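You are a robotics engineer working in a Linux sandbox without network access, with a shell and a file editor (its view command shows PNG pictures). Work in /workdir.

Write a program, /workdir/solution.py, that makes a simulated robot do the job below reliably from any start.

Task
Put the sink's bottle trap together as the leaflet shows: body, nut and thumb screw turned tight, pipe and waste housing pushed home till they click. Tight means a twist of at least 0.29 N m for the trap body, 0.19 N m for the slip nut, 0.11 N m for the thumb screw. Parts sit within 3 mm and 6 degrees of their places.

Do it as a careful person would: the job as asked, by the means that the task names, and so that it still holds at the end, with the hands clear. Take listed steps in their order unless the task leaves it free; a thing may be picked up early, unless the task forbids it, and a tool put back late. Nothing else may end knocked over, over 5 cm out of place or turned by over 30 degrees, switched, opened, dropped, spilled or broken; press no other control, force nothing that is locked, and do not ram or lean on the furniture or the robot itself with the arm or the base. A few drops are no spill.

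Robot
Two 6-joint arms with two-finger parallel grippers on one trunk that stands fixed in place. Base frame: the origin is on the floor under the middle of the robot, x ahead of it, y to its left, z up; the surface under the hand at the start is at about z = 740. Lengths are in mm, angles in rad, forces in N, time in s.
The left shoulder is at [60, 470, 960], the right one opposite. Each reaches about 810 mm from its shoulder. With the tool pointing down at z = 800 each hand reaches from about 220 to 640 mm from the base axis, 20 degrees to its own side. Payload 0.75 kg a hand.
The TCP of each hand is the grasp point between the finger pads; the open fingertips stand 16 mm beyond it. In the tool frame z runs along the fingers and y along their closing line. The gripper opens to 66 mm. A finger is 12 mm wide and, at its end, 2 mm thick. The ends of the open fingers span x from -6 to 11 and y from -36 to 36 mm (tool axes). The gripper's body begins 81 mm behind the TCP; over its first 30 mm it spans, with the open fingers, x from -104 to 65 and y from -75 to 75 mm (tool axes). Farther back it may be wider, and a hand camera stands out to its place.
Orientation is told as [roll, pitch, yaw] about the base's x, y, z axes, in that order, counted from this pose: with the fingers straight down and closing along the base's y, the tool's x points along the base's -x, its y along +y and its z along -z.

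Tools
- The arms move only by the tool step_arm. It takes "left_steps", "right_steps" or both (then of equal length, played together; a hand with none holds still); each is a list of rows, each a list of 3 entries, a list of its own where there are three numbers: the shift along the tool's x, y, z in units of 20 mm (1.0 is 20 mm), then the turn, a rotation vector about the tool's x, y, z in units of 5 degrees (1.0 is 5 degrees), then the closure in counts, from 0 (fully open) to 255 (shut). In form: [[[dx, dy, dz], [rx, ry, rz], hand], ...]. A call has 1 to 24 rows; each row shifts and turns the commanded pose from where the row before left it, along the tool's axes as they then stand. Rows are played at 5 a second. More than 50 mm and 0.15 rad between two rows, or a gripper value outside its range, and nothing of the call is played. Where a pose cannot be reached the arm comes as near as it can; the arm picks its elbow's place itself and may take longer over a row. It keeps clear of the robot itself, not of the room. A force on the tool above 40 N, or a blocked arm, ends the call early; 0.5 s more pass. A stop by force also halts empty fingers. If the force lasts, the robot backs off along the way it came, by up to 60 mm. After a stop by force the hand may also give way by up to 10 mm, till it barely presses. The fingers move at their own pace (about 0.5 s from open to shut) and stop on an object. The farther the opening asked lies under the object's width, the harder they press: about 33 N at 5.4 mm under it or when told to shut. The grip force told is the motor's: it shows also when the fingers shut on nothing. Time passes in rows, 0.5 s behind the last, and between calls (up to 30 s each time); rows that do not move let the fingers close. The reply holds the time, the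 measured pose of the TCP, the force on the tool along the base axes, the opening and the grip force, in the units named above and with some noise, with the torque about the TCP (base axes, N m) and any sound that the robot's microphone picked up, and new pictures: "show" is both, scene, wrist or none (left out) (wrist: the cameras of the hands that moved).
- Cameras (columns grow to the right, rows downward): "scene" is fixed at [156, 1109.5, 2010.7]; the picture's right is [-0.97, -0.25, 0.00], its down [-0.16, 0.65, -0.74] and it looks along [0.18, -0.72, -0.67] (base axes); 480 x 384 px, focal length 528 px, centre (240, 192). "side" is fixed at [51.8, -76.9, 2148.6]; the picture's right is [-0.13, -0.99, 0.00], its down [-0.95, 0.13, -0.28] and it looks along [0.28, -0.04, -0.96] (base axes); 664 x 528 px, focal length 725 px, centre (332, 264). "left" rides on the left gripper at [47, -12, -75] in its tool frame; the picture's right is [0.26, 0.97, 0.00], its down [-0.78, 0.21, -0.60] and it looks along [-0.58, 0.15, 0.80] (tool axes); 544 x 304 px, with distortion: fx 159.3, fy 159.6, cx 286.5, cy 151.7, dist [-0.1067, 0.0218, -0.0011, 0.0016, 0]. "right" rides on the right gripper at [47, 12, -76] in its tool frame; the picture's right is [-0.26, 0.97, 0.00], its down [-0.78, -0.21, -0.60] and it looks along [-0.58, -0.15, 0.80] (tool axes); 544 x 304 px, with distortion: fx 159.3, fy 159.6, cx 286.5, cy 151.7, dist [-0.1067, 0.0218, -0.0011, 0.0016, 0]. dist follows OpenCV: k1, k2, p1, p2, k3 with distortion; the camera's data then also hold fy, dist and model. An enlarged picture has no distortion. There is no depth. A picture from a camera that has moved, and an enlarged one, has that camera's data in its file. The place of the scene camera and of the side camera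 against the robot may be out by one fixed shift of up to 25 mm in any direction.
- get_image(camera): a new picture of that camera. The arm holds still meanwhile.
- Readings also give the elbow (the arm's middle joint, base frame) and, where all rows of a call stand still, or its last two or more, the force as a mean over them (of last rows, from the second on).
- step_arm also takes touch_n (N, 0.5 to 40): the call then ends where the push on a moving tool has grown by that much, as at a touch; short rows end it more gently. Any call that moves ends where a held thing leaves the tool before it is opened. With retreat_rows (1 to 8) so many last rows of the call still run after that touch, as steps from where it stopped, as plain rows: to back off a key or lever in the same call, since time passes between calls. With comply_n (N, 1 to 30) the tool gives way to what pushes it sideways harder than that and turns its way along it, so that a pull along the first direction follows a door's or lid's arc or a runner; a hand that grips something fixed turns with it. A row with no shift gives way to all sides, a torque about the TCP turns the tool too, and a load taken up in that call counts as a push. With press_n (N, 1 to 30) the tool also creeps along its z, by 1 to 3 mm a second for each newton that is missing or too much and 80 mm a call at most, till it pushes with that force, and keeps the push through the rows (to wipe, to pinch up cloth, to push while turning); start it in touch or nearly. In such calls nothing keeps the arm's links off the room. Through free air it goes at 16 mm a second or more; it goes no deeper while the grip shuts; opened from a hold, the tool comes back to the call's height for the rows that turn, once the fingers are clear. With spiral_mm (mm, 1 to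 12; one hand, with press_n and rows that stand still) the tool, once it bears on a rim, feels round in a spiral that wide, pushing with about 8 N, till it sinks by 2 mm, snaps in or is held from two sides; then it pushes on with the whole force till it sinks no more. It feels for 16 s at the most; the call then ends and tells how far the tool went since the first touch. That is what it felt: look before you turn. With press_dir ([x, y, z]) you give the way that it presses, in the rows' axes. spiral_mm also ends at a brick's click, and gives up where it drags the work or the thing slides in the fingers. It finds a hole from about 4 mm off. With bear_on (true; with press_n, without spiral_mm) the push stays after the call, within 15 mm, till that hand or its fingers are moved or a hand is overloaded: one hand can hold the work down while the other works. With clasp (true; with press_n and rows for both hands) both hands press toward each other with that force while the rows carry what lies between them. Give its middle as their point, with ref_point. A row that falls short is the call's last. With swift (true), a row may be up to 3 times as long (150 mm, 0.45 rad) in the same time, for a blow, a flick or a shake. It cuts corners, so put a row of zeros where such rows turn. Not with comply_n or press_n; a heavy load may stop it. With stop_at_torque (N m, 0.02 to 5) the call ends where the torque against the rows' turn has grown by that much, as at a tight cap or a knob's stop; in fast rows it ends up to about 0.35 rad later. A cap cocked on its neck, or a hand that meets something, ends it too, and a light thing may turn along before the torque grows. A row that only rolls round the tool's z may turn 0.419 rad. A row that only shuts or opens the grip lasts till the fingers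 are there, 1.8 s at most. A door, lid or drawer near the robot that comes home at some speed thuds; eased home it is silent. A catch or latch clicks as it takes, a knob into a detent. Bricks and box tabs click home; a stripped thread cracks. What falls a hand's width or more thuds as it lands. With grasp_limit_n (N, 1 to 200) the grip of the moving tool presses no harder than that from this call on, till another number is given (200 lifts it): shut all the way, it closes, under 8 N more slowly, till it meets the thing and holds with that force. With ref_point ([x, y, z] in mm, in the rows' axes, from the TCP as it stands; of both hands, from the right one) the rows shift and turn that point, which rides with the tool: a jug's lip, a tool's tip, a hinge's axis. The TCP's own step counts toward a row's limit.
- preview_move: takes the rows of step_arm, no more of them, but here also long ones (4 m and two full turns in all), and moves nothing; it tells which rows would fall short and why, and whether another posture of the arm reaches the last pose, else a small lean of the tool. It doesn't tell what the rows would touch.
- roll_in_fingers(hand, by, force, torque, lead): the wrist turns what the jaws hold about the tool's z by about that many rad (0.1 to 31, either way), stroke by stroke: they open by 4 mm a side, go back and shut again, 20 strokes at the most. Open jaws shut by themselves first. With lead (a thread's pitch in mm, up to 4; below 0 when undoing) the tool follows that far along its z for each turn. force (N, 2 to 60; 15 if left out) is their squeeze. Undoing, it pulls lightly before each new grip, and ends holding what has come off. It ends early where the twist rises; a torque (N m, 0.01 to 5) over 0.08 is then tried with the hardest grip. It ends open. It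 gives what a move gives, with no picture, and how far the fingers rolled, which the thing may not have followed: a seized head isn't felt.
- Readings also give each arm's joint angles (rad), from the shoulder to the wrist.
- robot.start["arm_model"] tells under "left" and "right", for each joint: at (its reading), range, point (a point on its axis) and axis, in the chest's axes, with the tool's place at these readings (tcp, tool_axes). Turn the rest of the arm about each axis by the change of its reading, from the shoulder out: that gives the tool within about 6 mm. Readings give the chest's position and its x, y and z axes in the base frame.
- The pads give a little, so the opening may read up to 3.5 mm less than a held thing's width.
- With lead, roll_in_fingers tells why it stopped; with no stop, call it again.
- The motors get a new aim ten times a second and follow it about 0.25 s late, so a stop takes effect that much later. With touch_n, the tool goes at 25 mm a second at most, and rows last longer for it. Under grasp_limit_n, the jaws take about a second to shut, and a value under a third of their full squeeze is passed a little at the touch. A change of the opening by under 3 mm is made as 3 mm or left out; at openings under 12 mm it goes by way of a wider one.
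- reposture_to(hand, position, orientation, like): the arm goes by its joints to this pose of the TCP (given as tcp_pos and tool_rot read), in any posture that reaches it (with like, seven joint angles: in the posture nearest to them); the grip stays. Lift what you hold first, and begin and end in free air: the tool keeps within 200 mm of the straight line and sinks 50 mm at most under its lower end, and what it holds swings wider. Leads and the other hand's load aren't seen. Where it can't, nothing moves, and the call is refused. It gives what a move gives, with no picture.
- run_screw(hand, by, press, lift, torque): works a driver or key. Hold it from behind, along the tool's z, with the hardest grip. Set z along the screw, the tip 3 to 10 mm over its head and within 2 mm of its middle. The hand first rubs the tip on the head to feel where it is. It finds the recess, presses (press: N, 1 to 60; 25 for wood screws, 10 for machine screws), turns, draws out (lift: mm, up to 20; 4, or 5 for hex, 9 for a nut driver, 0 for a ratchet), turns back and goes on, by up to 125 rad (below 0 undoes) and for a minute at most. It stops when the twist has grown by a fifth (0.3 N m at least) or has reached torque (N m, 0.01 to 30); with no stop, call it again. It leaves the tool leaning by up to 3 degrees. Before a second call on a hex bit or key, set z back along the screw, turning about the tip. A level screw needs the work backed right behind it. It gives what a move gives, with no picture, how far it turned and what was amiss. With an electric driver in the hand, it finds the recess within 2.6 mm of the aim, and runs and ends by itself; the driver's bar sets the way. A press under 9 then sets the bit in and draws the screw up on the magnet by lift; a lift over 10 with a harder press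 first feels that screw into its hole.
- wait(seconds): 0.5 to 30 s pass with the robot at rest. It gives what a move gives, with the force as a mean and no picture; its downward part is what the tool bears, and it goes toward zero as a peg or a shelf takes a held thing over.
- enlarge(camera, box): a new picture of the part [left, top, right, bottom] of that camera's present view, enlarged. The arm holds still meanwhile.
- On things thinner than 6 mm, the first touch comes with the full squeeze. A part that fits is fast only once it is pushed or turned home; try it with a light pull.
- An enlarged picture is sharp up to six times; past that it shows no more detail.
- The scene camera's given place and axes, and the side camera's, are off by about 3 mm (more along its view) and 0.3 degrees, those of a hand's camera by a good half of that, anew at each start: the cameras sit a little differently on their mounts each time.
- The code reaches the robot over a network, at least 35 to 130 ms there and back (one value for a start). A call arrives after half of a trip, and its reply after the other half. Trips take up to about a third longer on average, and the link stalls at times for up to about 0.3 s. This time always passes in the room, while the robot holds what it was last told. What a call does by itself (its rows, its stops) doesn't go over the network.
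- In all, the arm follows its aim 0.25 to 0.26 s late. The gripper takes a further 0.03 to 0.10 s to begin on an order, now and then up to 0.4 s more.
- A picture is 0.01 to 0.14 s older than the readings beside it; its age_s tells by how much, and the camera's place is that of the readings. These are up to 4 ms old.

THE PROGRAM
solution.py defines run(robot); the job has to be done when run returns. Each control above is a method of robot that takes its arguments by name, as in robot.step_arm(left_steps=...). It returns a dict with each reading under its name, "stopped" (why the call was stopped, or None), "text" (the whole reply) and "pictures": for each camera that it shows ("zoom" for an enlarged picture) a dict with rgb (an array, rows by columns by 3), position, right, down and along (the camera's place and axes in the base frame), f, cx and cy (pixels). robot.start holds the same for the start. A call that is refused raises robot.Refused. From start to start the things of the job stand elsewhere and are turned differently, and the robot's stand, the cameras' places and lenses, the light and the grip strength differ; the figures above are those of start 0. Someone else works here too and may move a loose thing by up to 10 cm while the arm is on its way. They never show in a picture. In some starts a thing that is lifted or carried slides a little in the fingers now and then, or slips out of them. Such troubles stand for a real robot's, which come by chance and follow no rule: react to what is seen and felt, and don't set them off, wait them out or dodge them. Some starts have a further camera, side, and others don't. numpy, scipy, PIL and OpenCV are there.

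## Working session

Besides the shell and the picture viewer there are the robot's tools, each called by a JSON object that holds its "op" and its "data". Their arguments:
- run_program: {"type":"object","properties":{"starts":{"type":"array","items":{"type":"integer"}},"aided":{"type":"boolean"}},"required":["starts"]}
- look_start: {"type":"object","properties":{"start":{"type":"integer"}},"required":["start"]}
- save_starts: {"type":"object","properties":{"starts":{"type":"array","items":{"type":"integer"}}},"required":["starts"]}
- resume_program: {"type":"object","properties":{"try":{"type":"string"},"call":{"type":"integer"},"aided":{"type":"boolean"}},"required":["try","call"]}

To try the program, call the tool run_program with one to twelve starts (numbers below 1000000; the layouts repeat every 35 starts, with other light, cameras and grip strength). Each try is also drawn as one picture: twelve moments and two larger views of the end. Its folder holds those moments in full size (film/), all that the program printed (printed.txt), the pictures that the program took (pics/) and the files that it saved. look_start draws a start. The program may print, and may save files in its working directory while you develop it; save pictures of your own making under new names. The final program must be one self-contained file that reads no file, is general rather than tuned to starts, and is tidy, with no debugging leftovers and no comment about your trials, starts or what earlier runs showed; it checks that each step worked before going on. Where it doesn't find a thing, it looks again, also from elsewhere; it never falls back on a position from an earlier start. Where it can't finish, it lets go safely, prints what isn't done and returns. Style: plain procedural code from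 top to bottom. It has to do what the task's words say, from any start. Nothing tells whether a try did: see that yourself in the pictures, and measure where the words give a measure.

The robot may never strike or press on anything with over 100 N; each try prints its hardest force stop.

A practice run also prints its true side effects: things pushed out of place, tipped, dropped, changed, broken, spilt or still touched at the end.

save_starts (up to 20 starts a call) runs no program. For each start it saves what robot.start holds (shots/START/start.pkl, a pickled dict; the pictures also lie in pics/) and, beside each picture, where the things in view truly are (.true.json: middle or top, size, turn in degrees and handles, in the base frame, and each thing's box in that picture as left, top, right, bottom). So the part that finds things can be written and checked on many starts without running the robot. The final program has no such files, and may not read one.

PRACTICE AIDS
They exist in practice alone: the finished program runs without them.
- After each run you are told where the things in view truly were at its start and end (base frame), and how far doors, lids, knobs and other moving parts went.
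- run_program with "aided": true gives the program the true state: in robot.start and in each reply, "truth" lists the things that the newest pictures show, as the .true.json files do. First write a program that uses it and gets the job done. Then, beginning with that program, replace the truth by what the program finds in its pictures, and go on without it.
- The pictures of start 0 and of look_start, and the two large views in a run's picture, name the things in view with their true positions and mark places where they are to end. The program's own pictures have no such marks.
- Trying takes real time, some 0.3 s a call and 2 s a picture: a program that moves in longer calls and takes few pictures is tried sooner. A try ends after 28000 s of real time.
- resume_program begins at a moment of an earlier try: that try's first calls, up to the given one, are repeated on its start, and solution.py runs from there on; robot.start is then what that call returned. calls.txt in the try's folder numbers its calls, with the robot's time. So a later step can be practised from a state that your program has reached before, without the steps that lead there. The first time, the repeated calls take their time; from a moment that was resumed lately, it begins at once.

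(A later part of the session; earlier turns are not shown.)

```bash
cd /workdir; cat src/5_looking.py src/4_motion.py
```

```text
# ---------------------------------------------------------------- looking

# Views of a part: the turn of the line of sight from the arm's bearing, its tilt and the hand's roll.
VIEWS_ROUND = ((0, .3, 0), (.6, .7, 1.3), (-.6, .7, -1.3), (1.3, .9, 0), (-1.3, .9, 0), (0, .1, -2.5), (PI, .3, 2.3))
NUDGED = [5, 5, 1, .02, .02, .1]
SHOVED = [4, 4, .3, .008, .008, .1]
SLID = [2, 1, 3, .04, .12, .08]
SETTLED = [3, 3, 3, .06, .06, .2]
PINCHED = [3, 1, .7, .15, .15, .1]


def viewing_pose(hand, target, distance, yaw, tilt, spin, inward=.15):
    """The tool pose from which its camera sees the target past the fingers, looking along yaw and tilt."""
    camera = camera_mount(hand)[:3, 3]
    sight = unit(Z - inward * unit(camera * [1, 1, 0]))
    turn = pointing(yaw, tilt, spin) @ swing(sight, Z)
    return frame(turn, target - turn @ (camera + distance * sight))


def is_easy(joints):
    """Whether there are such joints, with the wrist bent down and the arm not stretched."""
    return joints is not None and joints[4] > 0 and joints[2] > .55 and joints[1] < 1.1


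def nearer_hand(place):
    """The hand that is to look at a place: the nearer one, unless only the other one is empty."""
    return min(HANDS, key=lambda hand: reach(hand, place) + 330 * bool(state.grip[hand]))


def overviews(hand, places):
    """Pictures from high above, each of about 450 by 230 mm of the table, round those places that can be seen so."""
    views = []
    for place in places:
        target = np.r_[place[:2], BOARD_TOP]
        yaw = bearing(hand, target)
        for tilt in np.arange(0, 1, .1):
            joints = joints_for(hand, viewing_pose(hand, target, 400, yaw, tilt, yaw + .26 * SIDE[hand], .06))
            if is_easy(joints) and clearance(hand, joints, spare=movable(hand)) > 30:
                travel(hand, joints)
                views.append(snapshot(hand, [170, 0, 404, 131]))
                break
    return views


def face(hand, target, wish, distance=180):
    """Brings the hand's camera to the free place nearest to the wished view of a point."""
    offsets = sorted(itertools.product(range(-4, 5), range(-3, 5), range(-3, 4), range(4)), key=norm)
    for offset in offsets:
        turn, tilt, spin, farther = np.r_[wish, distance] + np.multiply(offset, [.3, .15, .5, 25])
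        joints = joints_for(hand, viewing_pose(hand, target, farther, bearing(hand, target) + turn, tilt, spin))
        if is_easy(joints) and clearance(hand, joints, spare=movable(hand)) > 28:
            return travel(hand, joints)
    raise Trouble("a part cannot be looked at closely")


def picture_of(hand, points, margin):
    return snapshot(hand, box_around(hand, np.vstack([points + margin * way for way in (X, -X, Y, -Y)])))


def picture_with(hand, names, margin=10):
    hulls = [apply(pose_of(state.things[name]), state.things[name].shape.hull) for name in names]
    return picture_of(hand, np.vstack(hulls), margin)


def fits(thing, sighting):
    """Whether a sighting is to be trusted. Less is asked of the stack, whose joints are a little out of true."""
    return sighting.support > (.57 if thing.hand or thing.name == "bowl" else .62) and sighting.share > .2 and sighting.surprise < 30


def sight(view, name, spread=None, guesses=()):
    """Tells whether the picture shows the thing where it is believed, or within spread of that or of a guess.
    Keeps what it shows."""
    thing = state.things[name]
    others = [other for other in state.things.values() if other is not thing]
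    sighting = match(view, thing, others)
    seen = fits(thing, sighting)
    for pose in [own_pose(thing), *guesses] if spread is not None else ():
        moved = new_thing(name, pose, spread, thing.hand)
        second = match(view, moved, others)
        if fits(moved, second) and (not seen or second.support > sighting.support + .03):
            thing, sighting, seen = moved, second, True
    if seen:
        state.things[name] = thing
        add_sighting(thing, sighting)
    return seen


def askew(pose, lean, offset):
    """The pose shifted by offset and tipped by lean toward each of eight sides."""
    return [pose @ frame(rot(lean * np.cross(Z, way)), offset * way) for way in map(heading, np.arange(8) * PI / 4)]


def set_level(thing):
    """A part found standing on the board or the table stands level there, which tells the arms' tilt."""
    pose = own_pose(thing)
    for level in [BOARD_TOP + PEG_HEIGHT] if thing.name in state.on_pegs else [BOARD_TOP, TABLE_TOP]:
        if angle(pose[:3, 2], Z) < .05 and abs(pose[2, 3] - level) < (15 if thing.name in state.on_pegs else 4):
            upright = frame(rot(np.cross(pose[:3, 2], Z)) @ pose[:3, :3], np.r_[pose[:2, 3], level])
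            thing.guess, thing.pivot = upright, apply(upright, thing.shape.middle)
            thing.twist, thing.spread = pose_gap(thing.shape, pose, upright), np.array([30, 30, .5, .01, .01, .2])
            adjust()


def believe(candidate):
    thing = new_thing(candidate.name, candidate.pose, [30, 30, 30, .3, .3, .3])
    add_sighting(thing, candidate.sighting)
    return thing


def credit(candidate, view=None):
    """How much speaks for a candidate, by its own picture and by one from another side."""
    support = candidate.sighting.support
    if view:
        thing = believe(candidate)
        second = match(view, thing, state.things.values())
        support *= second.support * fits(thing, second)
        state.sighted.pop()
        adjust()
    return candidate.merit * support ** 6


def first_look(hand, place, names, anywhere):
    """The few likeliest of these parts, each either way up, by one close picture of a place."""
    size = max(state.shapes[name].size for name in names)
    face(hand, place, VIEWS_ROUND[0], 150 + size)
    view = picture_of(hand, place, 35 + size)
    spots = [place + 25 * heading(k * PI / 2) for k in range(4)] if anywhere else [place]
    for leans in (RESTS, dict.fromkeys(names, range(0, 181, 15))):
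        found = [c for c in candidates(view, {name: leans[name] for name in names}, spots)
                 if c.merit > .2 and c.sighting.support > .67 and (anywhere or is_vacant(c))]
        if found:
            break
    kinds = {(c.name, round(c.pose[2, 2])): c for c in sorted(found, key=credit)}
    return sorted(kinds.values(), key=credit, reverse=True)[:4]


def identify(hand, place, names, views=2):
    """Looks closely at a place from several sides and keeps whichever of these parts lies there.
    From above, round parts look much alike, so a slanted view has to decide."""
    found, name, margin = first_look(hand, place, names, views > 2), None, 25 if views > 2 else 10
    wishes = list(VIEWS_ROUND[1:] if len(state.things) % 2 == 0 else VIEWS_ROUND[2:0:-1] + VIEWS_ROUND[3:])
    while found and not name and len(wishes) > 2:
        face(hand, found[0].place, wishes.pop(0))
        view = picture_of(hand, np.vstack([apply(c.pose, state.shapes[c.name].hull) for c in found]), margin)
        credits = [credit(c, view) for c in found]
        if max(credits) > 0:
            name = found[np.argmax(credits)].name
            state.things[name] = believe(found[np.argmax(credits)])
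            sight(view, name)
    while name and wishes and len(state.things[name].sightings) < views:
        face(hand, middle_of(state.things[name]), wishes.pop(0))
        sight(picture_with(hand, [name], margin), name)
    if name:
        set_level(state.things[name])


def is_vacant(candidate):
    """Whether a part could rest at the candidate's pose: on the table, before the leaflet and not inside another."""
    hull = apply(candidate.pose, state.shapes[candidate.name].hull)
    x, y, _ = candidate.place
    return (ground_under(hull).min() - 12 < hull[:, 2].min() < BOARD_TOP + 20 and abs(y - state.board[1, 3]) < TABLE_HALF - 60
            and (x < state.leaflet_x + 20 or y < state.leaflet_y)
            and all(norm((middle_of(thing) - candidate.place)[:2]) > 25 for thing in state.things.values()
                    if thing.name in RESTS))


def pick_out(views, names, rests, close_views=2):
    """Goes to the likeliest places in these pictures, best first, till all these parts are identified."""
    wanted = {name: RESTS[name][:rests] for name in names if name not in state.things}
    found = [c for view in views for c in candidates(view, wanted)]
    tried = []
    for c in sorted(found, key=lambda c: -c.merit):
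        missing = [name for name in names if name not in state.things]
        if (c.name in missing and c.merit > .08 and len(tried) < 3 + len(wanted) and (close_views > 2 or is_vacant(c))
                and all(norm((c.place - place)[:2]) > 20 for place in tried)):
            tried.append(c.place)
            identify(c.sighting.hand if close_views > 2 else nearer_hand(c.place), c.place, missing, close_views)
    return all(name in state.things for name in names)


def sweep(hand, offset=0):
    """Overviews of this hand's half of the table."""
    near, far = (40, 300) if hand == "left" else (-170, -430)
    return overviews(hand, np.array([(330, far), (490, far), (490, near), (330, near)]) + offset)


def search(names, rests=None, close_views=2, hands=HANDS):
    """Sweeps the table from changing places till these parts are found."""
    for offset in ((-50, 60), (60, -70), (0, 130)):
        if all(name in state.things for name in names):
            return
        pick_out([view for hand in hands for view in sweep(hand, offset)], names, rests, close_views)
    missing = [name for name in names if name not in state.things]
    if missing:
        raise Trouble("cannot find the " + " and the ".join(missing))


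def find_again(name, guesses=()):
    """Looks for a part that was not seen at its place: from other sides, then round that place, then everywhere."""
    place, seen = middle_of(state.things[name]), 0
    hand = nearer_hand(place)
    guesses = [*guesses, *(shift(14 * heading(k * PI / 3)) @ pose_of(state.things[name]) for k in range(6))]
    for wish in VIEWS_ROUND[:3]:
        face(hand, place, wish, 150 + state.shapes[name].size)
        seen += sight(picture_with(hand, [name], 25), name, None if seen else SETTLED, guesses)
        if seen == 2:
            return
    if name not in FIXTURES:
        state.on_pegs.discard(name)
        del state.things[name]
        pick_out(overviews(hand, [place - 60 * X, place + 60 * X]), [name], None)
        search([name])


def set_board(turn, ring):
    """Places the board by a ring on its peg, and behind it the room that the leaflet may take up."""
    state.board = frame(turn, middle_of(state.things[ring]) * [1, 1, 0] - turn @ [*FIXTURES[ring + " peg"], -BOARD_TOP])
    state.leaflet_x, state.leaflet_y = state.board[:2, 3] + [190, -80]


def locate_board():
    """Places the board, its pegs and its block by the rings on the pegs."""
    known = np.array([FIXTURES[name + " peg"] for name in RINGS])
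    seen = np.array([middle_of(state.things[name])[:2] for name in RINGS])
    pairs = sorted(itertools.combinations(range(3), 2), key=lambda p: -norm(known[p[0]] - known[p[1]]))
    for i, j in pairs:
        along = (seen[i] - seen[j]) / (known[i] - known[j])[1]
        if abs(norm(along) - 1) < .03 and abs(along[0]) < .1:
            break
    turn = rot(Z * np.arctan2(-along[0], along[1]))
    set_board(turn, RINGS[i])
    for name, place in FIXTURES.items():
        state.things[name] = new_thing(name, state.board @ shift([*place, 0]), [5, 5, 1, .005, .005, .03])


def survey(offset):
    """Learns each arm's errors on a coloured ring, then finds the board and all the other parts."""
    state.errors, state.errors_cov = np.zeros(36), np.diag(ERROR_SPREAD ** 2)
    state.things, state.sighted, state.wood, views = {}, [], {}, {}
    state.board, state.leaflet_x, state.leaflet_y = shift([450, 0, BOARD_TOP]), 570, -1000
    for hand in HANDS:
        park(hand)
    for hand, ring in (("left", "washer"), ("right", "gasket")):
        views[hand] = sweep(hand, offset)
        state.wood[hand] = wood_tint(views[hand])
        pick_out(views[hand], [ring], 1, len(VIEWS_ROUND))
        search([ring], 1, len(VIEWS_ROUND), [hand])
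    set_board(np.eye(3), "gasket")
    pick_out(views["left"] + views["right"], list(RESTS), 1)
    search(list(RESTS))
    far_hand = OTHER[state.things["bowl"].sightings[0].hand]
    for wish in VIEWS_ROUND[:2]:
        face(far_hand, middle_of(state.things["bowl"]), wish)
        sight(picture_with(far_hand, ["bowl"], 20), "bowl")
    locate_board()


# ---------------------------------------------------------------- moving

OPEN = 66.0
STAND_EDGE = np.array([205, 833])  # x and z of the upper front edge of the robot's own stand
PARKED = {hand: np.array([.1 * SIDE[hand], -.45, 1.8, 0, 1.79, 0]) for hand in HANDS}
JOINT_STIFFNESS = np.array([43, 265, 227, 10, 37, 10]) * 1e3  # N mm for each rad that a joint is off its aim

# The gripper behind its fingers, as balls in the tool frame: x, y, z, radius.
GRIPPER_BALLS = np.array(
    [(x, y, z, 15) for x in (-10, 12) for y in (-62, -31, 0, 31, 62) for z in (-94, -112)]
    + [(-84, 0, -104, 27), (-50, 0, -120, 22), (47, 0, -82, 18), (0, 0, -140, 34), (0, 0, -172, 34), (0, 0, -200, 38)],
    float)


class Trouble(Exception):
    """A step did not go as planned."""


class Lost(Trouble):
    """A part is not where it was believed to be."""

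    def __init__(self, name):
        super().__init__(f"the {name} is not where it was")
        self.name = name


def arm_balls(hand, joints, width):
    """Centres and radii of balls that stand for the fingers, the gripper and the forearm."""
    tool, _, places = chain(hand, joints + state.errors[ERROR_SLOT[hand]][:6])
    fingers = np.vstack(finger_points(width))
    centres = np.vstack([apply(tool, fingers), apply(tool, GRIPPER_BALLS[:, :3]), np.linspace(places[4], places[2], 7)[1:]])
    return apply(foot_pose(hand), centres), np.r_[np.zeros(len(fingers)), GRIPPER_BALLS[:, 3], [42] * 6]


def held_by(hand):
    return next((thing for thing in state.things.values() if thing.hand == hand), None)


def distance_to(thing, points):
    """Distance from points to the drums that enclose the thing."""
    distances, local = [], apply(inv(pose_of(thing)), points)
    for to_piece, drums in thing.shape.drums:
        x, y, z = apply(to_piece, local).T[:, :, None]
        out = np.array([np.hypot(x, y) - drums[:, 0], np.maximum(z - drums[:, 2], drums[:, 1] - z)])
        distances.append(norm(np.maximum(out, 0), axis=0) + np.minimum(out.max(0), 0))
    return np.hstack(distances).min(1)


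def clearance(hand, joints, width=None, spare=(), at_work=False):
    """The least room between an arm with its load and the board, the leaflet, the things and the robot.

    At work, the load is not counted and the fingers may come right down to the table."""
    centres, radii = arm_balls(hand, joints, state.width[hand] if width is None else width)
    load = held_by(hand)
    if load and not at_work:
        points = apply(tool_pose(hand, joints) @ own_pose(load), load.shape.hull)
        centres, radii = np.vstack([centres, points]), np.r_[radii, np.zeros(len(points))]
    floor = BOARD_TOP + (43 if "bowl" in state.things else state.shapes["bowl"].height)
    room = centres[:, 2] - (np.where(radii == 0, TABLE_TOP - 50, BOARD_TOP) if at_work else floor)
    beyond = centres[:, 0] - state.leaflet_x - .36 * (np.minimum(centres[:, 2], 1005) - TABLE_TOP)
    room = np.minimum(room, np.maximum.reduce([-beyond, centres[:, 2] - 1010, state.leaflet_y - centres[:, 1]]))
    room = np.minimum(room, norm(np.maximum(centres[:, ::2] - STAND_EDGE, 0), axis=1))
    ahead, aside, _ = apply(inv(state.board), centres).T
    room = np.minimum(room, np.maximum(TABLE_HALF + aside, -60 - ahead))  # A cabinet stands past the table's right end.
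    for thing in state.things.values():
        if thing is not load and thing.name not in spare:
            if (norm(centres - middle_of(thing), axis=1) - radii).min() < thing.shape.size + 40:
                room = np.minimum(room, distance_to(thing, centres))
    if "arm" not in spare:
        others, sizes = arm_balls(OTHER[hand], state.joints[OTHER[hand]], state.width[OTHER[hand]])
        room = np.minimum(room, (norm(centres[:, None] - others, axis=2) - sizes).min(1) - 5)
    return min((room - radii).min(), 40)


def note(reply):
    """Keeps the readings of a reply; the tool's pose gives the joints their last digits."""
    for hand in HANDS:
        roll, pitch, yaw = reply[hand + "_tool_rot"]
        turn = rot(Z * yaw) @ rot(Y * pitch) @ rot(X * roll) @ pointing(0)
        joints = np.array(reply[hand + "_joint angles"])[[0, 1, 3, 4, 5, 6]] * JOINT_SIGNS[hand]
        state.joints[hand] = joints_near(hand, joints, frame(turn, reply[hand + "_tcp_pos"]), 1)
        state.width[hand] = reply[hand + "_gripper_width"]
    state.reply = reply
    state.heard += "".join(line for line in reply["text"].splitlines() if line.startswith("heard"))


def order(hand, aim, control, /, **arguments):
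    """Calls a control of the robot that is to leave the arm with this aim. Tells whether it got there."""
    try:
        note(control(**arguments))
    except state.robot.Refused as refusal:
        raise Trouble(f"a move was refused: {refusal}")
    went = not state.reply["stopped"] and "out of reach" not in state.reply["text"]
    state.aim[hand] = aim if went else read_pose(hand, state.joints[hand])
    if "left the tool" in state.reply["text"] and held_by(hand):
        raise Lost(held_by(hand).name)
    return went


def play(hand, aims, **options):
    """Sends the arm's aim through these poses (as the motors read them). Tells whether it got through."""
    poses, rows, closure = [state.aim[hand]], [], int(round(255 * (1 - state.opening[hand] / OPEN)))
    for aim in aims:
        twist = twist_to(poses[-1], aim)
        only_rolls = norm(twist[3:] @ aim[:3, :2]) < 1e-9
        poses += between(poses[-1], aim, int(max(norm(twist[:3]) / 49, norm(twist[3:]) / (.41 if only_rolls else .147))) + 1)
    for before, after in zip(poses, poses[1:]):
        step = inv(before) @ after
        rows.append([np.round(step[:3, 3] / 20, 6).tolist(), np.round(np.degrees(rotvec(step)) / 5, 6).tolist(), closure])
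    return all(order(hand, poses[:first + 25][-1], state.robot.step_arm, **{hand + "_steps": rows[first:first + 24]}, **options)
               for first in range(0, len(rows), 24))


def pause(hand, rows=1):
    play(hand, [state.aim[hand]] * rows)


def joint_path(hand, corners, stride):
    """Joint readings along straight legs in joint space, easing in and out, each step a legal row."""
    dense = np.vstack([corners[:1]] + [np.linspace(a, b, 13)[1:] for a, b in zip(corners, corners[1:])])
    poses = [read_pose(hand, joints) for joints in dense]
    steps = [max(norm(a[:3, 3] - b[:3, 3]) / stride, norm(rotvec(inv(a) @ b)) / .125, np.abs(turn).max() / .2, 1e-6)
             for a, b, turn in zip(poses, poses[1:], np.diff(dense, axis=0))]
    gone = np.r_[0, np.cumsum(steps)]
    count = int(gone[-1] + 2.2)
    pace = np.minimum(1, .45 * np.minimum(np.arange(count) + 1, count - np.arange(count)))
    stops = np.cumsum(pace) / pace.sum() * gone[-1]
    return np.array([np.interp(stops, gone, column) for column in dense.T]).T


def raised(hand, joints, lift):
    """Joints with the tool this much higher, drawn in toward the shoulder if the reach asks for it."""
    pose = tool_pose(hand, joints)
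    for back in (0, .3, .7, 1.2):
        higher = joints_for(hand, shift(lift * (Z - back * heading(joints[0]))) @ pose)
        if higher is not None and np.abs(higher - joints).max() < 1:
            return higher
    return joints - [0, lift / 500, 0, 0, 0, 0]


def routes(hand, start, goal):
    """Ways for the joints to go, from the most direct to ever wider detours."""
    for a, b in ((0, 0), (40, 0), (0, 40), (40, 40), (110, 30), (30, 110), (110, 110), (230, 40), (40, 230), (230, 230)):
        yield [start, raised(hand, start, a), raised(hand, goal, b), goal]
    for lift in (60, 200):
        yield [start, raised(hand, start, lift), PARKED[hand], raised(hand, goal, lift), goal]
    chance = np.random.default_rng(0)
    for spread in np.linspace(.03, .25, 150):
        a, b = (raised(hand, end, chance.uniform(20, 200)) + chance.normal(0, spread, 6) for end in (start, goal))
        middle = (raised(hand, (a + b) / 2, chance.uniform(0, 200)) + spread * 4 * PARKED[hand]) / (1 + spread * 4)
        yield [start, *np.clip([a, middle, b], JOINT_LOW, JOINT_HIGH), goal]


def find_path(hand, goal):
    start = state.joints[hand]
    ends = [(tool_pose(hand, joints)[:3, 3], clearance(hand, joints)) for joints in (start, goal)]
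    for route in map(np.array, routes(hand, start, goal)):
        if route[:, 4].min() < .1:  # The wrist passes through its straight pose only in the arm's own plane.
            route[1:-1, [3, 5]] = 0
        for joints in joint_path(hand, route, 15):
            place = tool_pose(hand, joints)[:3, 3]
            if clearance(hand, joints) < min([22] + [room - 3 + .2 * norm(place - end) for end, room in ends]):
                break
        else:
            return joint_path(hand, route, 20 if held_by(hand) else 36)
    raise Trouble(f"the {hand} arm has no free way")


def movable(hand):
    """What can be moved out of this hand's way: the other arm, unless it has hold of something."""
    return ["arm"] if state.grip[OTHER[hand]] is None else []


def flip_wrist(hand, joints):
    """Takes the wrist through its straight pose to these joints; rows of poses tend to get stuck there."""
    pose = read_pose(hand, joints)
    return order(hand, pose, state.robot.reposture_to, hand=hand, position=pose[:3, 3].tolist(),
                 orientation=Rotation.from_matrix(pose[:3, :3] @ pointing(0).T).as_euler("xyz").tolist(),
                 like=np.insert(joints * JOINT_SIGNS[hand], 2, 0).tolist())


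def follow(hand, path):
    """Takes the joints along a path. Tells whether they got through."""
    path = [state.joints[hand], *(joints for joints in path if abs(joints[4]) > .24), path[-1]]
    legs = [list(leg) for _, leg in itertools.groupby(path, lambda joints: joints[4] > 0)]
    return all((leg is legs[0] or flip_wrist(hand, leg[0])) and play(hand, [read_pose(hand, joints) for joints in leg])
               for leg in legs)


def go_to(hand, goal):
    """Takes an arm to these joints through free air, by a new way if it falls short of one."""
    for _ in range(3):
        if follow(hand, find_path(hand, goal)):
            return
        if state.reply["stopped"]:
            break
    raise Trouble(f"the {hand} arm was stopped on its way")


def park(hand):
    if np.abs(state.joints[hand] - PARKED[hand]).max() > .2:
        go_to(hand, PARKED[hand])


def travel(hand, goal):
    """Takes an arm to these joints. The other one makes way unless it has hold of something."""
    if movable(hand):
        park(OTHER[hand])
    go_to(hand, goal)


def slide(hand, vector, stride=8.0, **options):
    """Shifts the arm's aim along a straight line without turning it."""
    count = int(norm(vector) / stride) + 1
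    return play(hand, [shift(vector * (k + 1) / count) @ state.aim[hand] for k in range(count)], **options)


def start_up(robot):
    state.robot, state.joints, state.width, state.heard, state.drag = robot, {}, {}, "", .1
    note(robot.start)
    state.lens = robot.start["pictures"]
    state.aim = {hand: read_pose(hand, state.joints[hand]) for hand in HANDS}
    state.mount = {hand: inv(state.aim[hand]) @ picture_pose(state.lens[hand]) for hand in HANDS}
    state.opening, state.grip = dict.fromkeys(HANDS, OPEN), dict.fromkeys(HANDS)
    state.shapes, state.on_pegs, state.things, state.done = dict(SHAPES), set(RINGS), {}, []
```

```bash
cd /workdir; cat src/3a_vision.py; cat src/2_parts.py
```

```text
# ---------------------------------------------------------------- pictures

def picture_pose(picture):
    return frame(rot(rotvec(np.c_[picture["right"], picture["down"], picture["along"]])), picture["position"])


def snapshot(hand, box):
    """An enlarged picture of a hand camera, with the arms' joints at that moment."""
    picture = state.robot.enlarge(camera=hand, box=[int(v) for v in box])["pictures"]["zoom"]
    state.joints[hand] = joints_near(hand, state.joints[hand], picture_pose(picture) @ inv(state.mount[hand]), .03)
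    return Record(hand=hand, joints=dict(state.joints), widths=dict(state.width), rgb=np.asarray(picture["rgb"]),
                  f=picture["f"], centre=np.array([picture["cx"], picture["cy"]]), maps={})


def box_around(hand, points):
    """The part of a hand camera's picture that holds these points of the room."""
    lens = state.lens[hand]
    seen = apply(inv(tool_pose(hand) @ camera_mount(hand)), points)
    flat = np.clip(seen[:, :2] / np.maximum(seen[:, 2:], 10), -2, 2)
    r2 = (flat ** 2).sum(1, keepdims=True)
    pixels = lens["f"] * flat * (1 + lens["dist"][0] * r2 + lens["dist"][1] * r2 ** 2) + [lens["cx"], lens["cy"]]
    size = np.array(np.shape(lens["rgb"])[1::-1])
    span = size * np.clip((np.ptp(pixels, axis=0) / size).max(), 1 / 6, 1)
    corner = np.clip((pixels.min(0) + pixels.max(0) - span) / 2, 0, size - span)
    return np.r_[corner, corner + span]


def project(view, points):
    return view.f * points[..., :2] / points[..., 2:] + view.centre


def edge_normals(view, points, ways):
    along = unit(project(view, points + .1 * ways) - project(view, points))
    return np.c_[along[:, 1], -along[:, 0]]


def pixel_effect(view, points, normals, about):
    """How far each point's image moves along its normal for a twist of the thing."""
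    push = view.f / points[:, 2:] * np.c_[normals, -(normals * points[:, :2]).sum(1) / points[:, 2]]
    return np.c_[push, np.cross(points - about, push)]


def in_picture(view, points):
    pixels = project(view, points)
    return ((pixels > 2) & (pixels < np.array(view.rgb.shape[1::-1]) - 3)).all(1) & (points[:, 2] > 10)


def in_glare(view, points):
    """Which points fall where sunlight has burnt the picture out."""
    if "glare" not in view.maps:
        view.maps["glare"] = cv2.erode(view.rgb.min(2), np.ones((7, 7))) > 238
    columns, rows = np.round(project(view, points)).astype(int).T
    return view.maps["glare"][rows, columns]


def unhidden(view, points, others=()):
    """Which points (camera frame) are not behind a finger, the other arm or another thing."""
    to_camera = inv(tool_pose(view.hand, view.joints[view.hand]) @ camera_mount(view.hand))
    free = np.ones(len(points), bool)
    for hand in HANDS:
        for corners in finger_points(view.widths[hand]):
            planes = ConvexHull(apply(to_camera @ tool_pose(hand, view.joints[hand]), corners)).equations
            slope = points @ planes[:, :3].T + 1e-9
            cut = (1.2 - planes[:, 3]) / slope
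            free &= np.where(slope < 0, cut, 0).max(1) > np.where(slope > 0, cut, 1).min(1)
    centres, radii = arm_balls(OTHER[view.hand], view.joints[OTHER[view.hand]], 0)
    centres, ways = apply(to_camera, centres[radii > 10]), unit(points)
    along = np.clip(ways @ centres.T, 0, norm(points, axis=1, keepdims=True))
    free &= (norm(along[..., None] * ways[:, None] - centres, axis=2) > radii[radii > 10]).all(1)
    for other in others:
        pose = expected_view(other, view)[0]
        middle = apply(pose, other.shape.middle)
        if len(points) and norm(np.cross(ways, middle), axis=1).min() < other.shape.size:
            hits = ray_hits(other.shape, apply(inv(pose), points), -ways @ pose[:3, :3])
            free &= ~((hits > 1) & (hits < norm(points, axis=1, keepdims=True))).any(1)
    return free


PAD = 200


def edge_maps(view, scale):
    """The picture's edges at a smaller scale, one padded map for each of twelve directions."""
    if scale not in view.maps:
        small = cv2.resize(view.rgb, None, fx=scale, fy=scale, interpolation=cv2.INTER_AREA)
        small = cv2.GaussianBlur(small.astype(np.float32), (0, 0), .6)
        gx, gy = cv2.Scharr(small, -1, 1, 0) / 32, cv2.Scharr(small, -1, 0, 1) / 32
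        a, b = (gx * gx - gy * gy).sum(2), (2 * gx * gy).sum(2)
        strength = np.hypot(a, b) / (.35 + small.mean(2) / 150) ** 2
        strength, way = strength / (strength + 36), np.arctan2(b, a)
        view.maps[scale] = np.zeros((12, *np.add(way.shape, 2 * PAD)), np.float32)
        for k, edges in enumerate(view.maps[scale][:, PAD:-PAD, PAD:-PAD]):
            edges[:] = cv2.GaussianBlur(strength * (np.maximum(np.cos(way - k * PI / 6), 0) ** 4 - .15), (0, 0), 1)
    return view.maps[scale]


def shift_scores(view, scale, points, ways, weights, radius):
    """How well an outline matches the picture's edges at each shift up to radius (scaled pixels)."""
    maps = edge_maps(view, scale)
    windows = np.lib.stride_tricks.sliding_window_view(maps, (2 * radius + 1,) * 2, axis=(1, 2))
    normals = edge_normals(view, points, ways)
    way = np.round(np.arctan2(normals[:, 1], normals[:, 0]) * 12 / PI).astype(int) % 12
    corner = np.round((project(view, points) + .5) * scale - .5).astype(int) + PAD - radius
    corner = np.clip(corner, 0, np.array(windows.shape[2:0:-1]) - 1)
    return np.tensordot(weights.astype(np.float32), windows[way, corner[:, 1], corner[:, 0]], 1) / weights.sum()


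def clear_outline(view, shape, pose, gap, others):
    points, ways, weights = outline(shape, pose, gap)
    keep = in_picture(view, points) & unhidden(view, points, others)
    keep[keep] = ~in_glare(view, points[keep])
    return points[keep], ways[keep], weights[keep], weights[keep].sum() / weights.sum()


def rough_fit(view, shape, pose, cov, others):
    """Searches the poses that the belief allows for the one whose outline matches best."""
    middle = apply(pose, shape.middle)
    points, ways, weights, _ = clear_outline(view, shape, pose, 2.5, others)
    if len(points) < 12:
        return pose
    scale = min(1.0, 1.2 ** round(np.log(1.4 * middle[2] / view.f) / np.log(1.2)))
    effect = scale * np.array([pixel_effect(view, points, np.tile(n, (len(points), 1)), middle) for n in np.eye(2)])
    slide = effect.mean(1)
    slide_cov = slide @ cov @ slide.T + .01 * np.eye(2)
    per_slide = cov @ slide.T @ np.linalg.inv(slide_cov)
    rest = np.linalg.cholesky(cov - per_slide @ slide @ cov + 1e-10 * np.eye(6))
    across = scale * pixel_effect(view, points, edge_normals(view, points, ways), middle)
    _, sizes, modes = np.linalg.svd(across @ rest / np.sqrt(len(points)), full_matrices=False)
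    radius = int(np.clip(3 * np.sqrt(slide_cov.diagonal().max()), 1, 70))
    slides = np.stack(np.meshgrid(*[np.arange(-radius, radius + 1)] * 2), -1)
    penalty = ((slides @ np.linalg.inv(slide_cov)) * slides).sum(2)
    counts = [min(int(2.2 * size + .3), most) for size, most in zip(sizes, (5, 2, 1))]
    best = (-np.inf, pose)
    for amounts in itertools.product(*[np.arange(-n, n + 1) * 2.6 / (n + .5) for n in counts]):
        twist = rest @ (amounts @ modes[:3])
        move = twisted(np.eye(4), twist, middle)
        scores = shift_scores(view, scale, apply(move, points), ways @ move[:3, :3].T, weights, radius)
        scores = scores - .004 * (penalty + np.dot(amounts, amounts))
        if scores.max() > best[0]:
            best = (scores.max(), twisted(pose, twist + per_slide @ slides.reshape(-1, 2)[scores.argmax()], middle))
    return best[1]


def edges_across(image, pixels, normals, span):
    """The four strongest edges on a line across each outline point: offsets and strengths."""
    steps = np.arange(-span - 1.5, span + 1.6, .5)
    colours = 0
    for aside in (-1.5, 0, 1.5):
        start = pixels + aside * np.c_[-normals[:, 1], normals[:, 0]]
        at = (start[:, None] + steps[:, None] * normals[:, None]).astype(np.float32)
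        colours = colours + cv2.remap(image, at[..., 0], at[..., 1], cv2.INTER_CUBIC, borderMode=cv2.BORDER_REPLICATE) / 3
    contrast = norm(colours[:, 2:] - colours[:, :-2], axis=2) / (.35 + colours[:, 1:-1].mean(2) / 150)
    a, b, c = contrast[:, :-2], contrast[:, 1:-1], contrast[:, 2:]
    peaks = np.where((b > a) & (b >= c), b, 0)
    offsets = steps[2:-2] + np.clip(.25 * (a - c) / np.minimum(a - 2 * b + c, -1e-6), -1, 1)
    order = np.argsort(-peaks, 1)[:, :4]
    return np.take_along_axis(offsets, order, 1), np.take_along_axis(peaks, order, 1)


def ring_colour(view, ring, pose, others):
    """The share of a ring's wall that shows its colour. By its edges alone, any round rim passes for a ring."""
    radius = ring.shape.pieces[0][0][:2, 0].mean()
    points = apply(pose, [radius * heading(yaw) + ring.shape.middle for yaw in np.arange(60) * PI / 30])
    points = points[in_picture(view, points) & unhidden(view, points, others)]
    columns, rows = np.round(project(view, points)).astype(int).T
    return (coloured_like(ring.name, view.hand, view.rgb)[rows, columns].sum() + 1) / (len(points) + 1)


def match(view, thing, others=()):
    """Fits the thing's outline to a picture. The result's support is the share of it found as edges."""
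    shape = thing.shape
    expected, by_arms, by_own = expected_view(thing, view)
    by_arms = by_arms - by_own @ thing.gain
    sight = apply(expected, shape.middle)
    noise = np.diag([.12] * 3 + [.012] * 3) ** 2
    noise[:3, :3] += np.outer(sight, sight) * (.2 / shape.size) ** 2
    cov = by_arms @ state.errors_cov @ by_arms.T + by_own @ thing.cov @ by_own.T + 4 * noise
    belief = np.linalg.inv(cov)
    pose = rough_fit(view, shape, expected, cov, others)
    if norm(pose_gap(shape, pose, expected) * np.repeat([1, shape.size], 3)) > 4:
        pose = rough_fit(view, shape, pose, np.linalg.inv(belief + np.diag([.1] * 3 + [100] * 3)), others)
    image = cv2.GaussianBlur(view.rgb.astype(np.float32), (0, 0), .7)
    zoom = view.f / sight[2]
    result = Record(hand=view.hand, joints=view.joints, support=0, share=0, age=0, pose=pose, surprise=0)
    for slack in (.6 * zoom + .5, .3 * zoom + .6, .15 * zoom + .6, .05 * zoom + .65, .05 * zoom + .65):
        points, ways, weights, result.share = clear_outline(view, shape, pose, 1, others)
        if len(points) < 30:
            return result
        middle = apply(pose, shape.middle)
        normals = edge_normals(view, points, ways)
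        offsets, strengths = edges_across(image, project(view, points), normals, int(3 * slack + 2))
        quality = strengths ** 2 / (strengths ** 2 + 36) * np.sqrt(strengths / (strengths[:, :1] + 1e-6))
        effect = pixel_effect(view, points, normals, middle)
        moved, twist = pose_gap(shape, pose, expected), np.zeros(6)
        for _ in range(8):
            odds = quality * np.exp(-.5 * ((offsets - (effect @ twist)[:, None]) / slack) ** 2)
            odds *= weights[:, None] / (odds.sum(1, keepdims=True) + .15)
            normal, pull = effect.T * odds.sum(1) @ effect / 4, effect.T @ (odds * offsets).sum(1) / 4
            twist = np.linalg.solve(normal + belief, pull - belief @ moved)
        result.pose, pose = pose, twisted(pose, twist, middle)
    result.offset = np.linalg.solve(normal + np.diag([1e-4] * 3 + [1] * 3), pull)
    result.weight = np.linalg.solve(np.eye(6) + normal @ noise, normal)
    by_direction = np.linalg.solve(normals.T * weights @ normals + np.eye(2), normals.T * odds.sum(1) @ normals)
    result.support = min(odds.sum() / weights.sum(), np.linalg.eigvals(by_direction).real.min() + .1)
    if thing.name in RINGS:
        result.support = min(result.support, ring_colour(view, thing, pose, others) + .1)
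    result.surprise = (moved + twist) @ belief @ (moved + twist)
    return result


# ---------------------------------------------------------------- the parts' shapes

TABLE_TOP, BOARD_TOP = 740.0, 752.0

# Sections of the round parts: radius, height, and whether that corner shows as an edge
# (-1: neither it nor the side that follows is a real outline).
PROFILES = {
    "bowl": [(0, 0, 0), (26, 0, 1), (26, 27, 0), (29, 27, 1), (29, 30, 1), (24.3, 30, 0), (24.3, 41.2, 1),
             (23, 43, 1), (20.9, 43, 1), (20.9, 3, 0), (0, 3, 0)],
    "seal": [(25, 0, 0), (28.5, 0, 1), (28.5, 3, 1), (25, 3, 1)],
    "body": [(25.4, 0, 1), (28.5, 0, 1), (28.5, 14.2, 1), (27.8, 14.2, 0), (27.7, 59.7, 1), (25.6, 61.7, 1),
             (23.1, 61.7, 0), (23.1, 78, 1), (20.7, 78, 1), (20.7, 75.7, 0), (16.4, 75.7, 1), (16.4, 58, 0),
             (24.7, 58, 0)],
    "washer": [(16.4, 0, 0), (20.5, 0, 1), (20.5, 6, 1), (17.5, 6, 1), (16.4, 5, 1)],
    "nut": [(24.2, 0, 1), (27.5, 0, 1), (27.5, 18, 1), (26.5, 19, 0), (18, 19, 1), (16.4, 18, 0), (16.4, 16, 1),
            (24.2, 16, 0)],
    "pipe": [(13, 0, 1), (15, 0, 1), (16, 1.2, 1), (16, 67, 0), (19, 67, 1), (19, 71, 1), (16, 71, 0),
             (16, 83.8, 1), (15, 85, 1), (13, 85, 1)],
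    "housing": [(16.7, 0, 0), (19.8, 0, 1), (19.8, 18.4, 0), (28.5, 27, 1), (28.5, 36, 1), (21.2, 36, 0),
                (21.2, 38, 1), (20.4, 39, 1), (18.2, 39, 1), (18.2, 20, 0)],
    "gasket": [(22, 0, 1), (28.5, 0, 1), (28.5, 4, 1), (22, 4, 1)],
    "strainer": [(3.8, 0, 0), (17, 0, 1), (17, 9.5, 0), (29, 9.5, 1), (29, 11, 0), (28.2, 12, 1), (16.4, 12, 1),
                 (15.6, 11, 0), (15.6, 2, 0), (3.8, 2, 1)],
    "screw": [(0, 0, 0), (2, 0, 1), (3, 1, 0), (3, 14, 0), (7, 14, 1), (7, 25, 0), (12, 25, 1), (12, 36.2, 1),
              (11, 37, 1), (0, 37, 0)],
    "block": [(3.7, 0, 0), (15, 0, -1), (15, 16, 0), (3.7, 16, 1)],
    **{ring + " peg": [(0, 0, 0), (radius, 0, 0), (radius, 12, 0), (radius - 1, 13, 1), (0, 13, 0)]
       for ring, radius in (("seal", 23.6), ("washer", 15.3), ("gasket", 20.8))},
}
FIXTURES = {"seal peg": (-60, 130), "washer peg": (-60, 220), "gasket peg": (-60, -130), "block": (-10, -310)}
BOARD_HALF, TABLE_HALF = np.array([170, 380]), 640
OUTLET = [(12.4, 20, 0), (16.1, 20, 0), (16.1, 51.6, 1), (12.4, 51.6, 1)]
BOSS = [(3, 20, 0), (7, 20, -1), (7, 28, 1), (3.3, 28, 1)]


def make_shape(pieces, lines=()):
    """Round pieces, each with its pose in the shape's frame, and straight edges."""
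    pieces = [(np.array(profile, float), pose) for profile, pose in pieces]
    rims = [apply(pose, [r * heading(yaw) + z * Z for r, z, _ in profile for yaw in np.arange(16) * PI / 8])
            for profile, pose in pieces]
    points = np.vstack(rims + [np.array(line) for line in lines])
    hull = points[ConvexHull(points).vertices]
    middle = Z * (hull[:, 2].min() + hull[:, 2].max()) / 2
    drums = [(inv(pose), np.array([(max(a[0], b[0]), a[1], b[1]) for a, b in zip(profile, profile[1:]) if b[1] > a[1]]))
             for profile, pose in pieces]
    return Record(pieces=pieces, lines=lines, hull=hull, drums=drums, middle=middle, height=hull[:, 2].max(),
                  size=norm(hull - middle, axis=1).max())


def part_shape(name):
    pieces, lines = [(PROFILES[name], np.eye(4))], []
    if name == "body":
        pieces.append((OUTLET, frame(rot(Y * PI / 2), Z * 37.7)))
    if name == "housing":
        pieces.append((BOSS, np.eye(4)))
    if name == "block":
        corners = [21.2 * heading(PI / 4 + k * PI / 2) + 16 * Z for k in range(5)]
        lines = list(zip(corners, corners[1:]))
    return make_shape(pieces, lines)


SHAPES = {name: part_shape(name) for name in PROFILES}


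def ray_hits(shape, origins, ways):
    """How far along each ray it crosses the shape's faces (nan for a miss)."""
    found = []
    for profile, pose in shape.pieces:
        a, b = profile[:, :2], np.roll(profile[:, :2], -1, 0)
        flat = a[:, 1] == b[:, 1]
        slope = (b[:, 0] - a[:, 0]) / np.where(flat, 1, b[:, 1] - a[:, 1])
        px, py, pz = apply(inv(pose), origins).T[:, :, None]
        dx, dy, dz = (ways @ pose[:3, :3]).T[:, :, None]
        r0, r1 = a[:, 0] + slope * (pz - a[:, 1]), slope * dz
        qa, qb, qc = dx * dx + dy * dy - r1 * r1, px * dx + py * dy - r0 * r1, px * px + py * py - r0 * r0
        with np.errstate(all="ignore"):
            root = np.sqrt(qb * qb - qa * qc)
            for t in ((root - qb) / qa, (-root - qb) / qa):
                z = pz + t * dz
                found.append(np.where(~flat & ((z - a[:, 1]) * (z - b[:, 1]) <= 0), t, np.nan))
            t = (a[flat, 1] - pz) / dz
            r = np.hypot(px + t * dx, py + t * dy)
            found.append(np.where((r - a[flat, 0]) * (r - b[flat, 0]) <= 0, t, np.nan))
    return np.hstack(found)


def piece_edges(profile, eye, gap):
    """Rows of point, direction and outward normal along a round piece's rims and flanks."""
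    sides = np.roll(profile[:, :2], -1, 0) - profile[:, :2]
    lengths = norm(sides, axis=1)
    normals = np.c_[sides[:, 1], -sides[:, 0]] / lengths[:, None]
    rows = []
    for i, (r, z, shows) in enumerate(profile):
        if shows > 0:
            count = max(12, int(2 * PI * r / gap))
            yaw = np.arange(count) * 2 * PI / count
            out = np.stack([np.cos(yaw), np.sin(yaw), 0 * yaw], 1)
            corner = normals[i] + normals[i - 1]
            rows.append(np.stack([r * out + z * Z, out @ skew(-Z), corner[0] * out + corner[1] * Z], 1))
        if shows >= 0 and normals[i, 0] > .3 and lengths[i] > 1.2:
            cosine = (r - normals[i, 1] / normals[i, 0] * (eye[2] - z)) / (norm(eye[:2]) + 1e-9)
            for sign in (1, -1) if abs(cosine) < 1 else ():
                out = heading(np.arctan2(eye[1], eye[0]) + sign * np.arccos(cosine))
                along = sides[i, 0] * out + sides[i, 1] * Z
                count = max(1, int(lengths[i] / gap))
                flank = np.tile([r * out + z * Z, along / lengths[i], normals[i, 0] * out + normals[i, 1] * Z],
                                (count, 1, 1))
                flank[:, 0] += (np.arange(count)[:, None] + .5) / count * along
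                rows.append(flank)
    return np.concatenate(rows)


def outline(shape, pose, gap):
    """The edges that a camera sees of a shape at this pose in its frame: points, directions, weights."""
    eye = inv(pose)[:3, 3]
    rows = []
    for profile, place in shape.pieces:
        rows.append(piece_edges(profile, apply(inv(place), eye), gap) @ place[:3, :3].T)
        rows[-1][:, 0] += place[:3, 3]
    for a, b in shape.lines:
        rows.append([[point, unit(b - a), Z] for point in np.linspace(a, b, int(norm(b - a) / gap))])
    points, ways, normals = np.concatenate(rows).transpose(1, 0, 2)
    hits = ray_hits(shape, points + .03 * normals, unit(eye - points))
    seen = ~(hits > 0).any(1)
    weights = np.where(~(hits < 0).any(1), 1, np.where((hits > -1.5).any(1), .4, .8))
    return apply(pose, points[seen]), ways[seen] @ pose[:3, :3].T, weights[seen]


# A finger's corners in the tool frame, y counted outward from its pad.
FINGER = np.array([(x, y, z) for xs, ys, z in (((-6, 8), (0, 3), 16), ((-19, 19), (2, 28), -40), ((-21, 21), (0, 42), -70))
                   for x in xs for y in ys], float)


def finger_points(width):
    """Points on the outside of each finger, the closer together the nearer its tip."""
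    rims = [np.vstack([rim, (rim[:2] + rim[2:]) / 2]) for rim in FINGER.reshape(3, 4, 3)]
    points = np.vstack([rims[0] + (rims[1] - rims[0]) * part for part in (0, .07, .15, .25, .35, .5, .7, 1)] + rims[2:])
    return [(points + Y * width / 2) * [1, sign, 1] - .7 * Y for sign in (1, -1)]


# ---------------------------------------------------------------- where things are

def new_thing(name, pose, spread, hand=None):
    """A belief about a part's pose: in the room, or in the tool frame of the hand that holds it."""
    shape = state.shapes[name]
    spread = np.array(spread, float)
    return Record(name=name, shape=shape, hand=hand, guess=pose, spread=spread, twist=np.zeros(6), sightings=[],
                  pivot=12 * Z if hand else apply(pose, shape.middle), gain=np.zeros((6, 36)), cov=np.diag(spread ** 2))


def own_pose(thing):
    return twisted(thing.guess, thing.twist, thing.pivot)


def pose_of(thing):
    return tool_pose(thing.hand) @ own_pose(thing) if thing.hand else own_pose(thing)


def middle_of(thing):
    return apply(pose_of(thing), thing.shape.middle)


def arm_effect(hand, joints, point):
    """How a point that rides on the tool moves with the arm's joint and foot errors."""
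    _, axes, places = chain(hand, joints + state.errors[ERROR_SLOT[hand]][:6])
    return np.hstack([np.vstack([np.cross(axes, point - places).T, axes.T]), carry_twist(SHOULDER[hand], point)])


def expected_view(thing, view):
    """The thing's pose in a camera's frame, and how that depends on the arms' errors and its own."""
    tool = tool_pose(view.hand, view.joints[view.hand])
    camera = tool @ camera_mount(view.hand)
    parent = tool_pose(thing.hand, view.joints[thing.hand]) if thing.hand else np.eye(4)
    pose = parent @ own_pose(thing)
    middle = apply(pose, thing.shape.middle)
    by_arms = np.zeros((6, 36))
    by_arms[:, ERROR_SLOT[view.hand]] = -np.hstack([arm_effect(view.hand, view.joints[view.hand], middle),
                                                    carry_twist(camera[:3, 3], middle) @ turn_twist(tool[:3, :3])])
    if thing.hand:
        by_arms[:, ERROR_SLOT[thing.hand]][:, :12] += arm_effect(thing.hand, view.joints[thing.hand], middle)
    by_own = carry_twist(apply(parent, thing.pivot + thing.twist[:3]), middle) @ turn_twist(parent[:3, :3])
    to_camera = turn_twist(camera[:3, :3].T)
    return inv(camera) @ pose, to_camera @ by_arms, to_camera @ by_own


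def pose_gap(shape, a, b):
    """The twist about the shape's middle that leads from pose b to pose a."""
    return np.r_[apply(a, shape.middle) - apply(b, shape.middle), rotvec(a @ inv(b))]


def adjust(rounds=2):
    """Fits the arms' errors and the things' poses to all sightings so far."""
    for _ in range(rounds):
        normal, pull = np.diag(ERROR_SPREAD ** -2), -state.errors / ERROR_SPREAD ** 2
        for thing in state.sighted:
            block, side = np.zeros((42, 42)), np.zeros(42)
            for sighting in thing.sightings:
                pose, by_arms, by_own = expected_view(thing, sighting)
                miss = sighting.offset - pose_gap(thing.shape, pose, sighting.pose)
                sighting.misfit = miss @ sighting.weight @ miss
                effect = np.hstack([by_arms, by_own])
                weighed = effect.T @ sighting.weight / (1 + sighting.age * sighting.misfit / 20)
                block += weighed @ effect
                side += weighed @ miss
                sighting.age = 1
            thing.cov = np.linalg.inv(block[36:, 36:] + np.diag(thing.spread ** -2))
            thing.gain = thing.cov @ block[36:, :36]
            step = thing.cov @ (side[36:] - thing.twist / thing.spread ** 2)
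            thing.twist = thing.twist + step
            normal += block[:36, :36] - block[:36, 36:] @ thing.gain
            pull += side[:36] - block[:36, 36:] @ step
        state.errors_cov = np.linalg.inv(normal)
        step = state.errors_cov @ pull
        state.errors = state.errors + step
        for thing in state.sighted:
            thing.twist = thing.twist - thing.gain @ step


def add_sighting(thing, sighting):
    if not thing.sightings:
        state.sighted.append(thing)
        if not thing.hand:  # Where on the table a part was expected tells nothing about the arms.
            thing.spread[:2] = 30
    thing.sightings.append(sighting)
    adjust()
```

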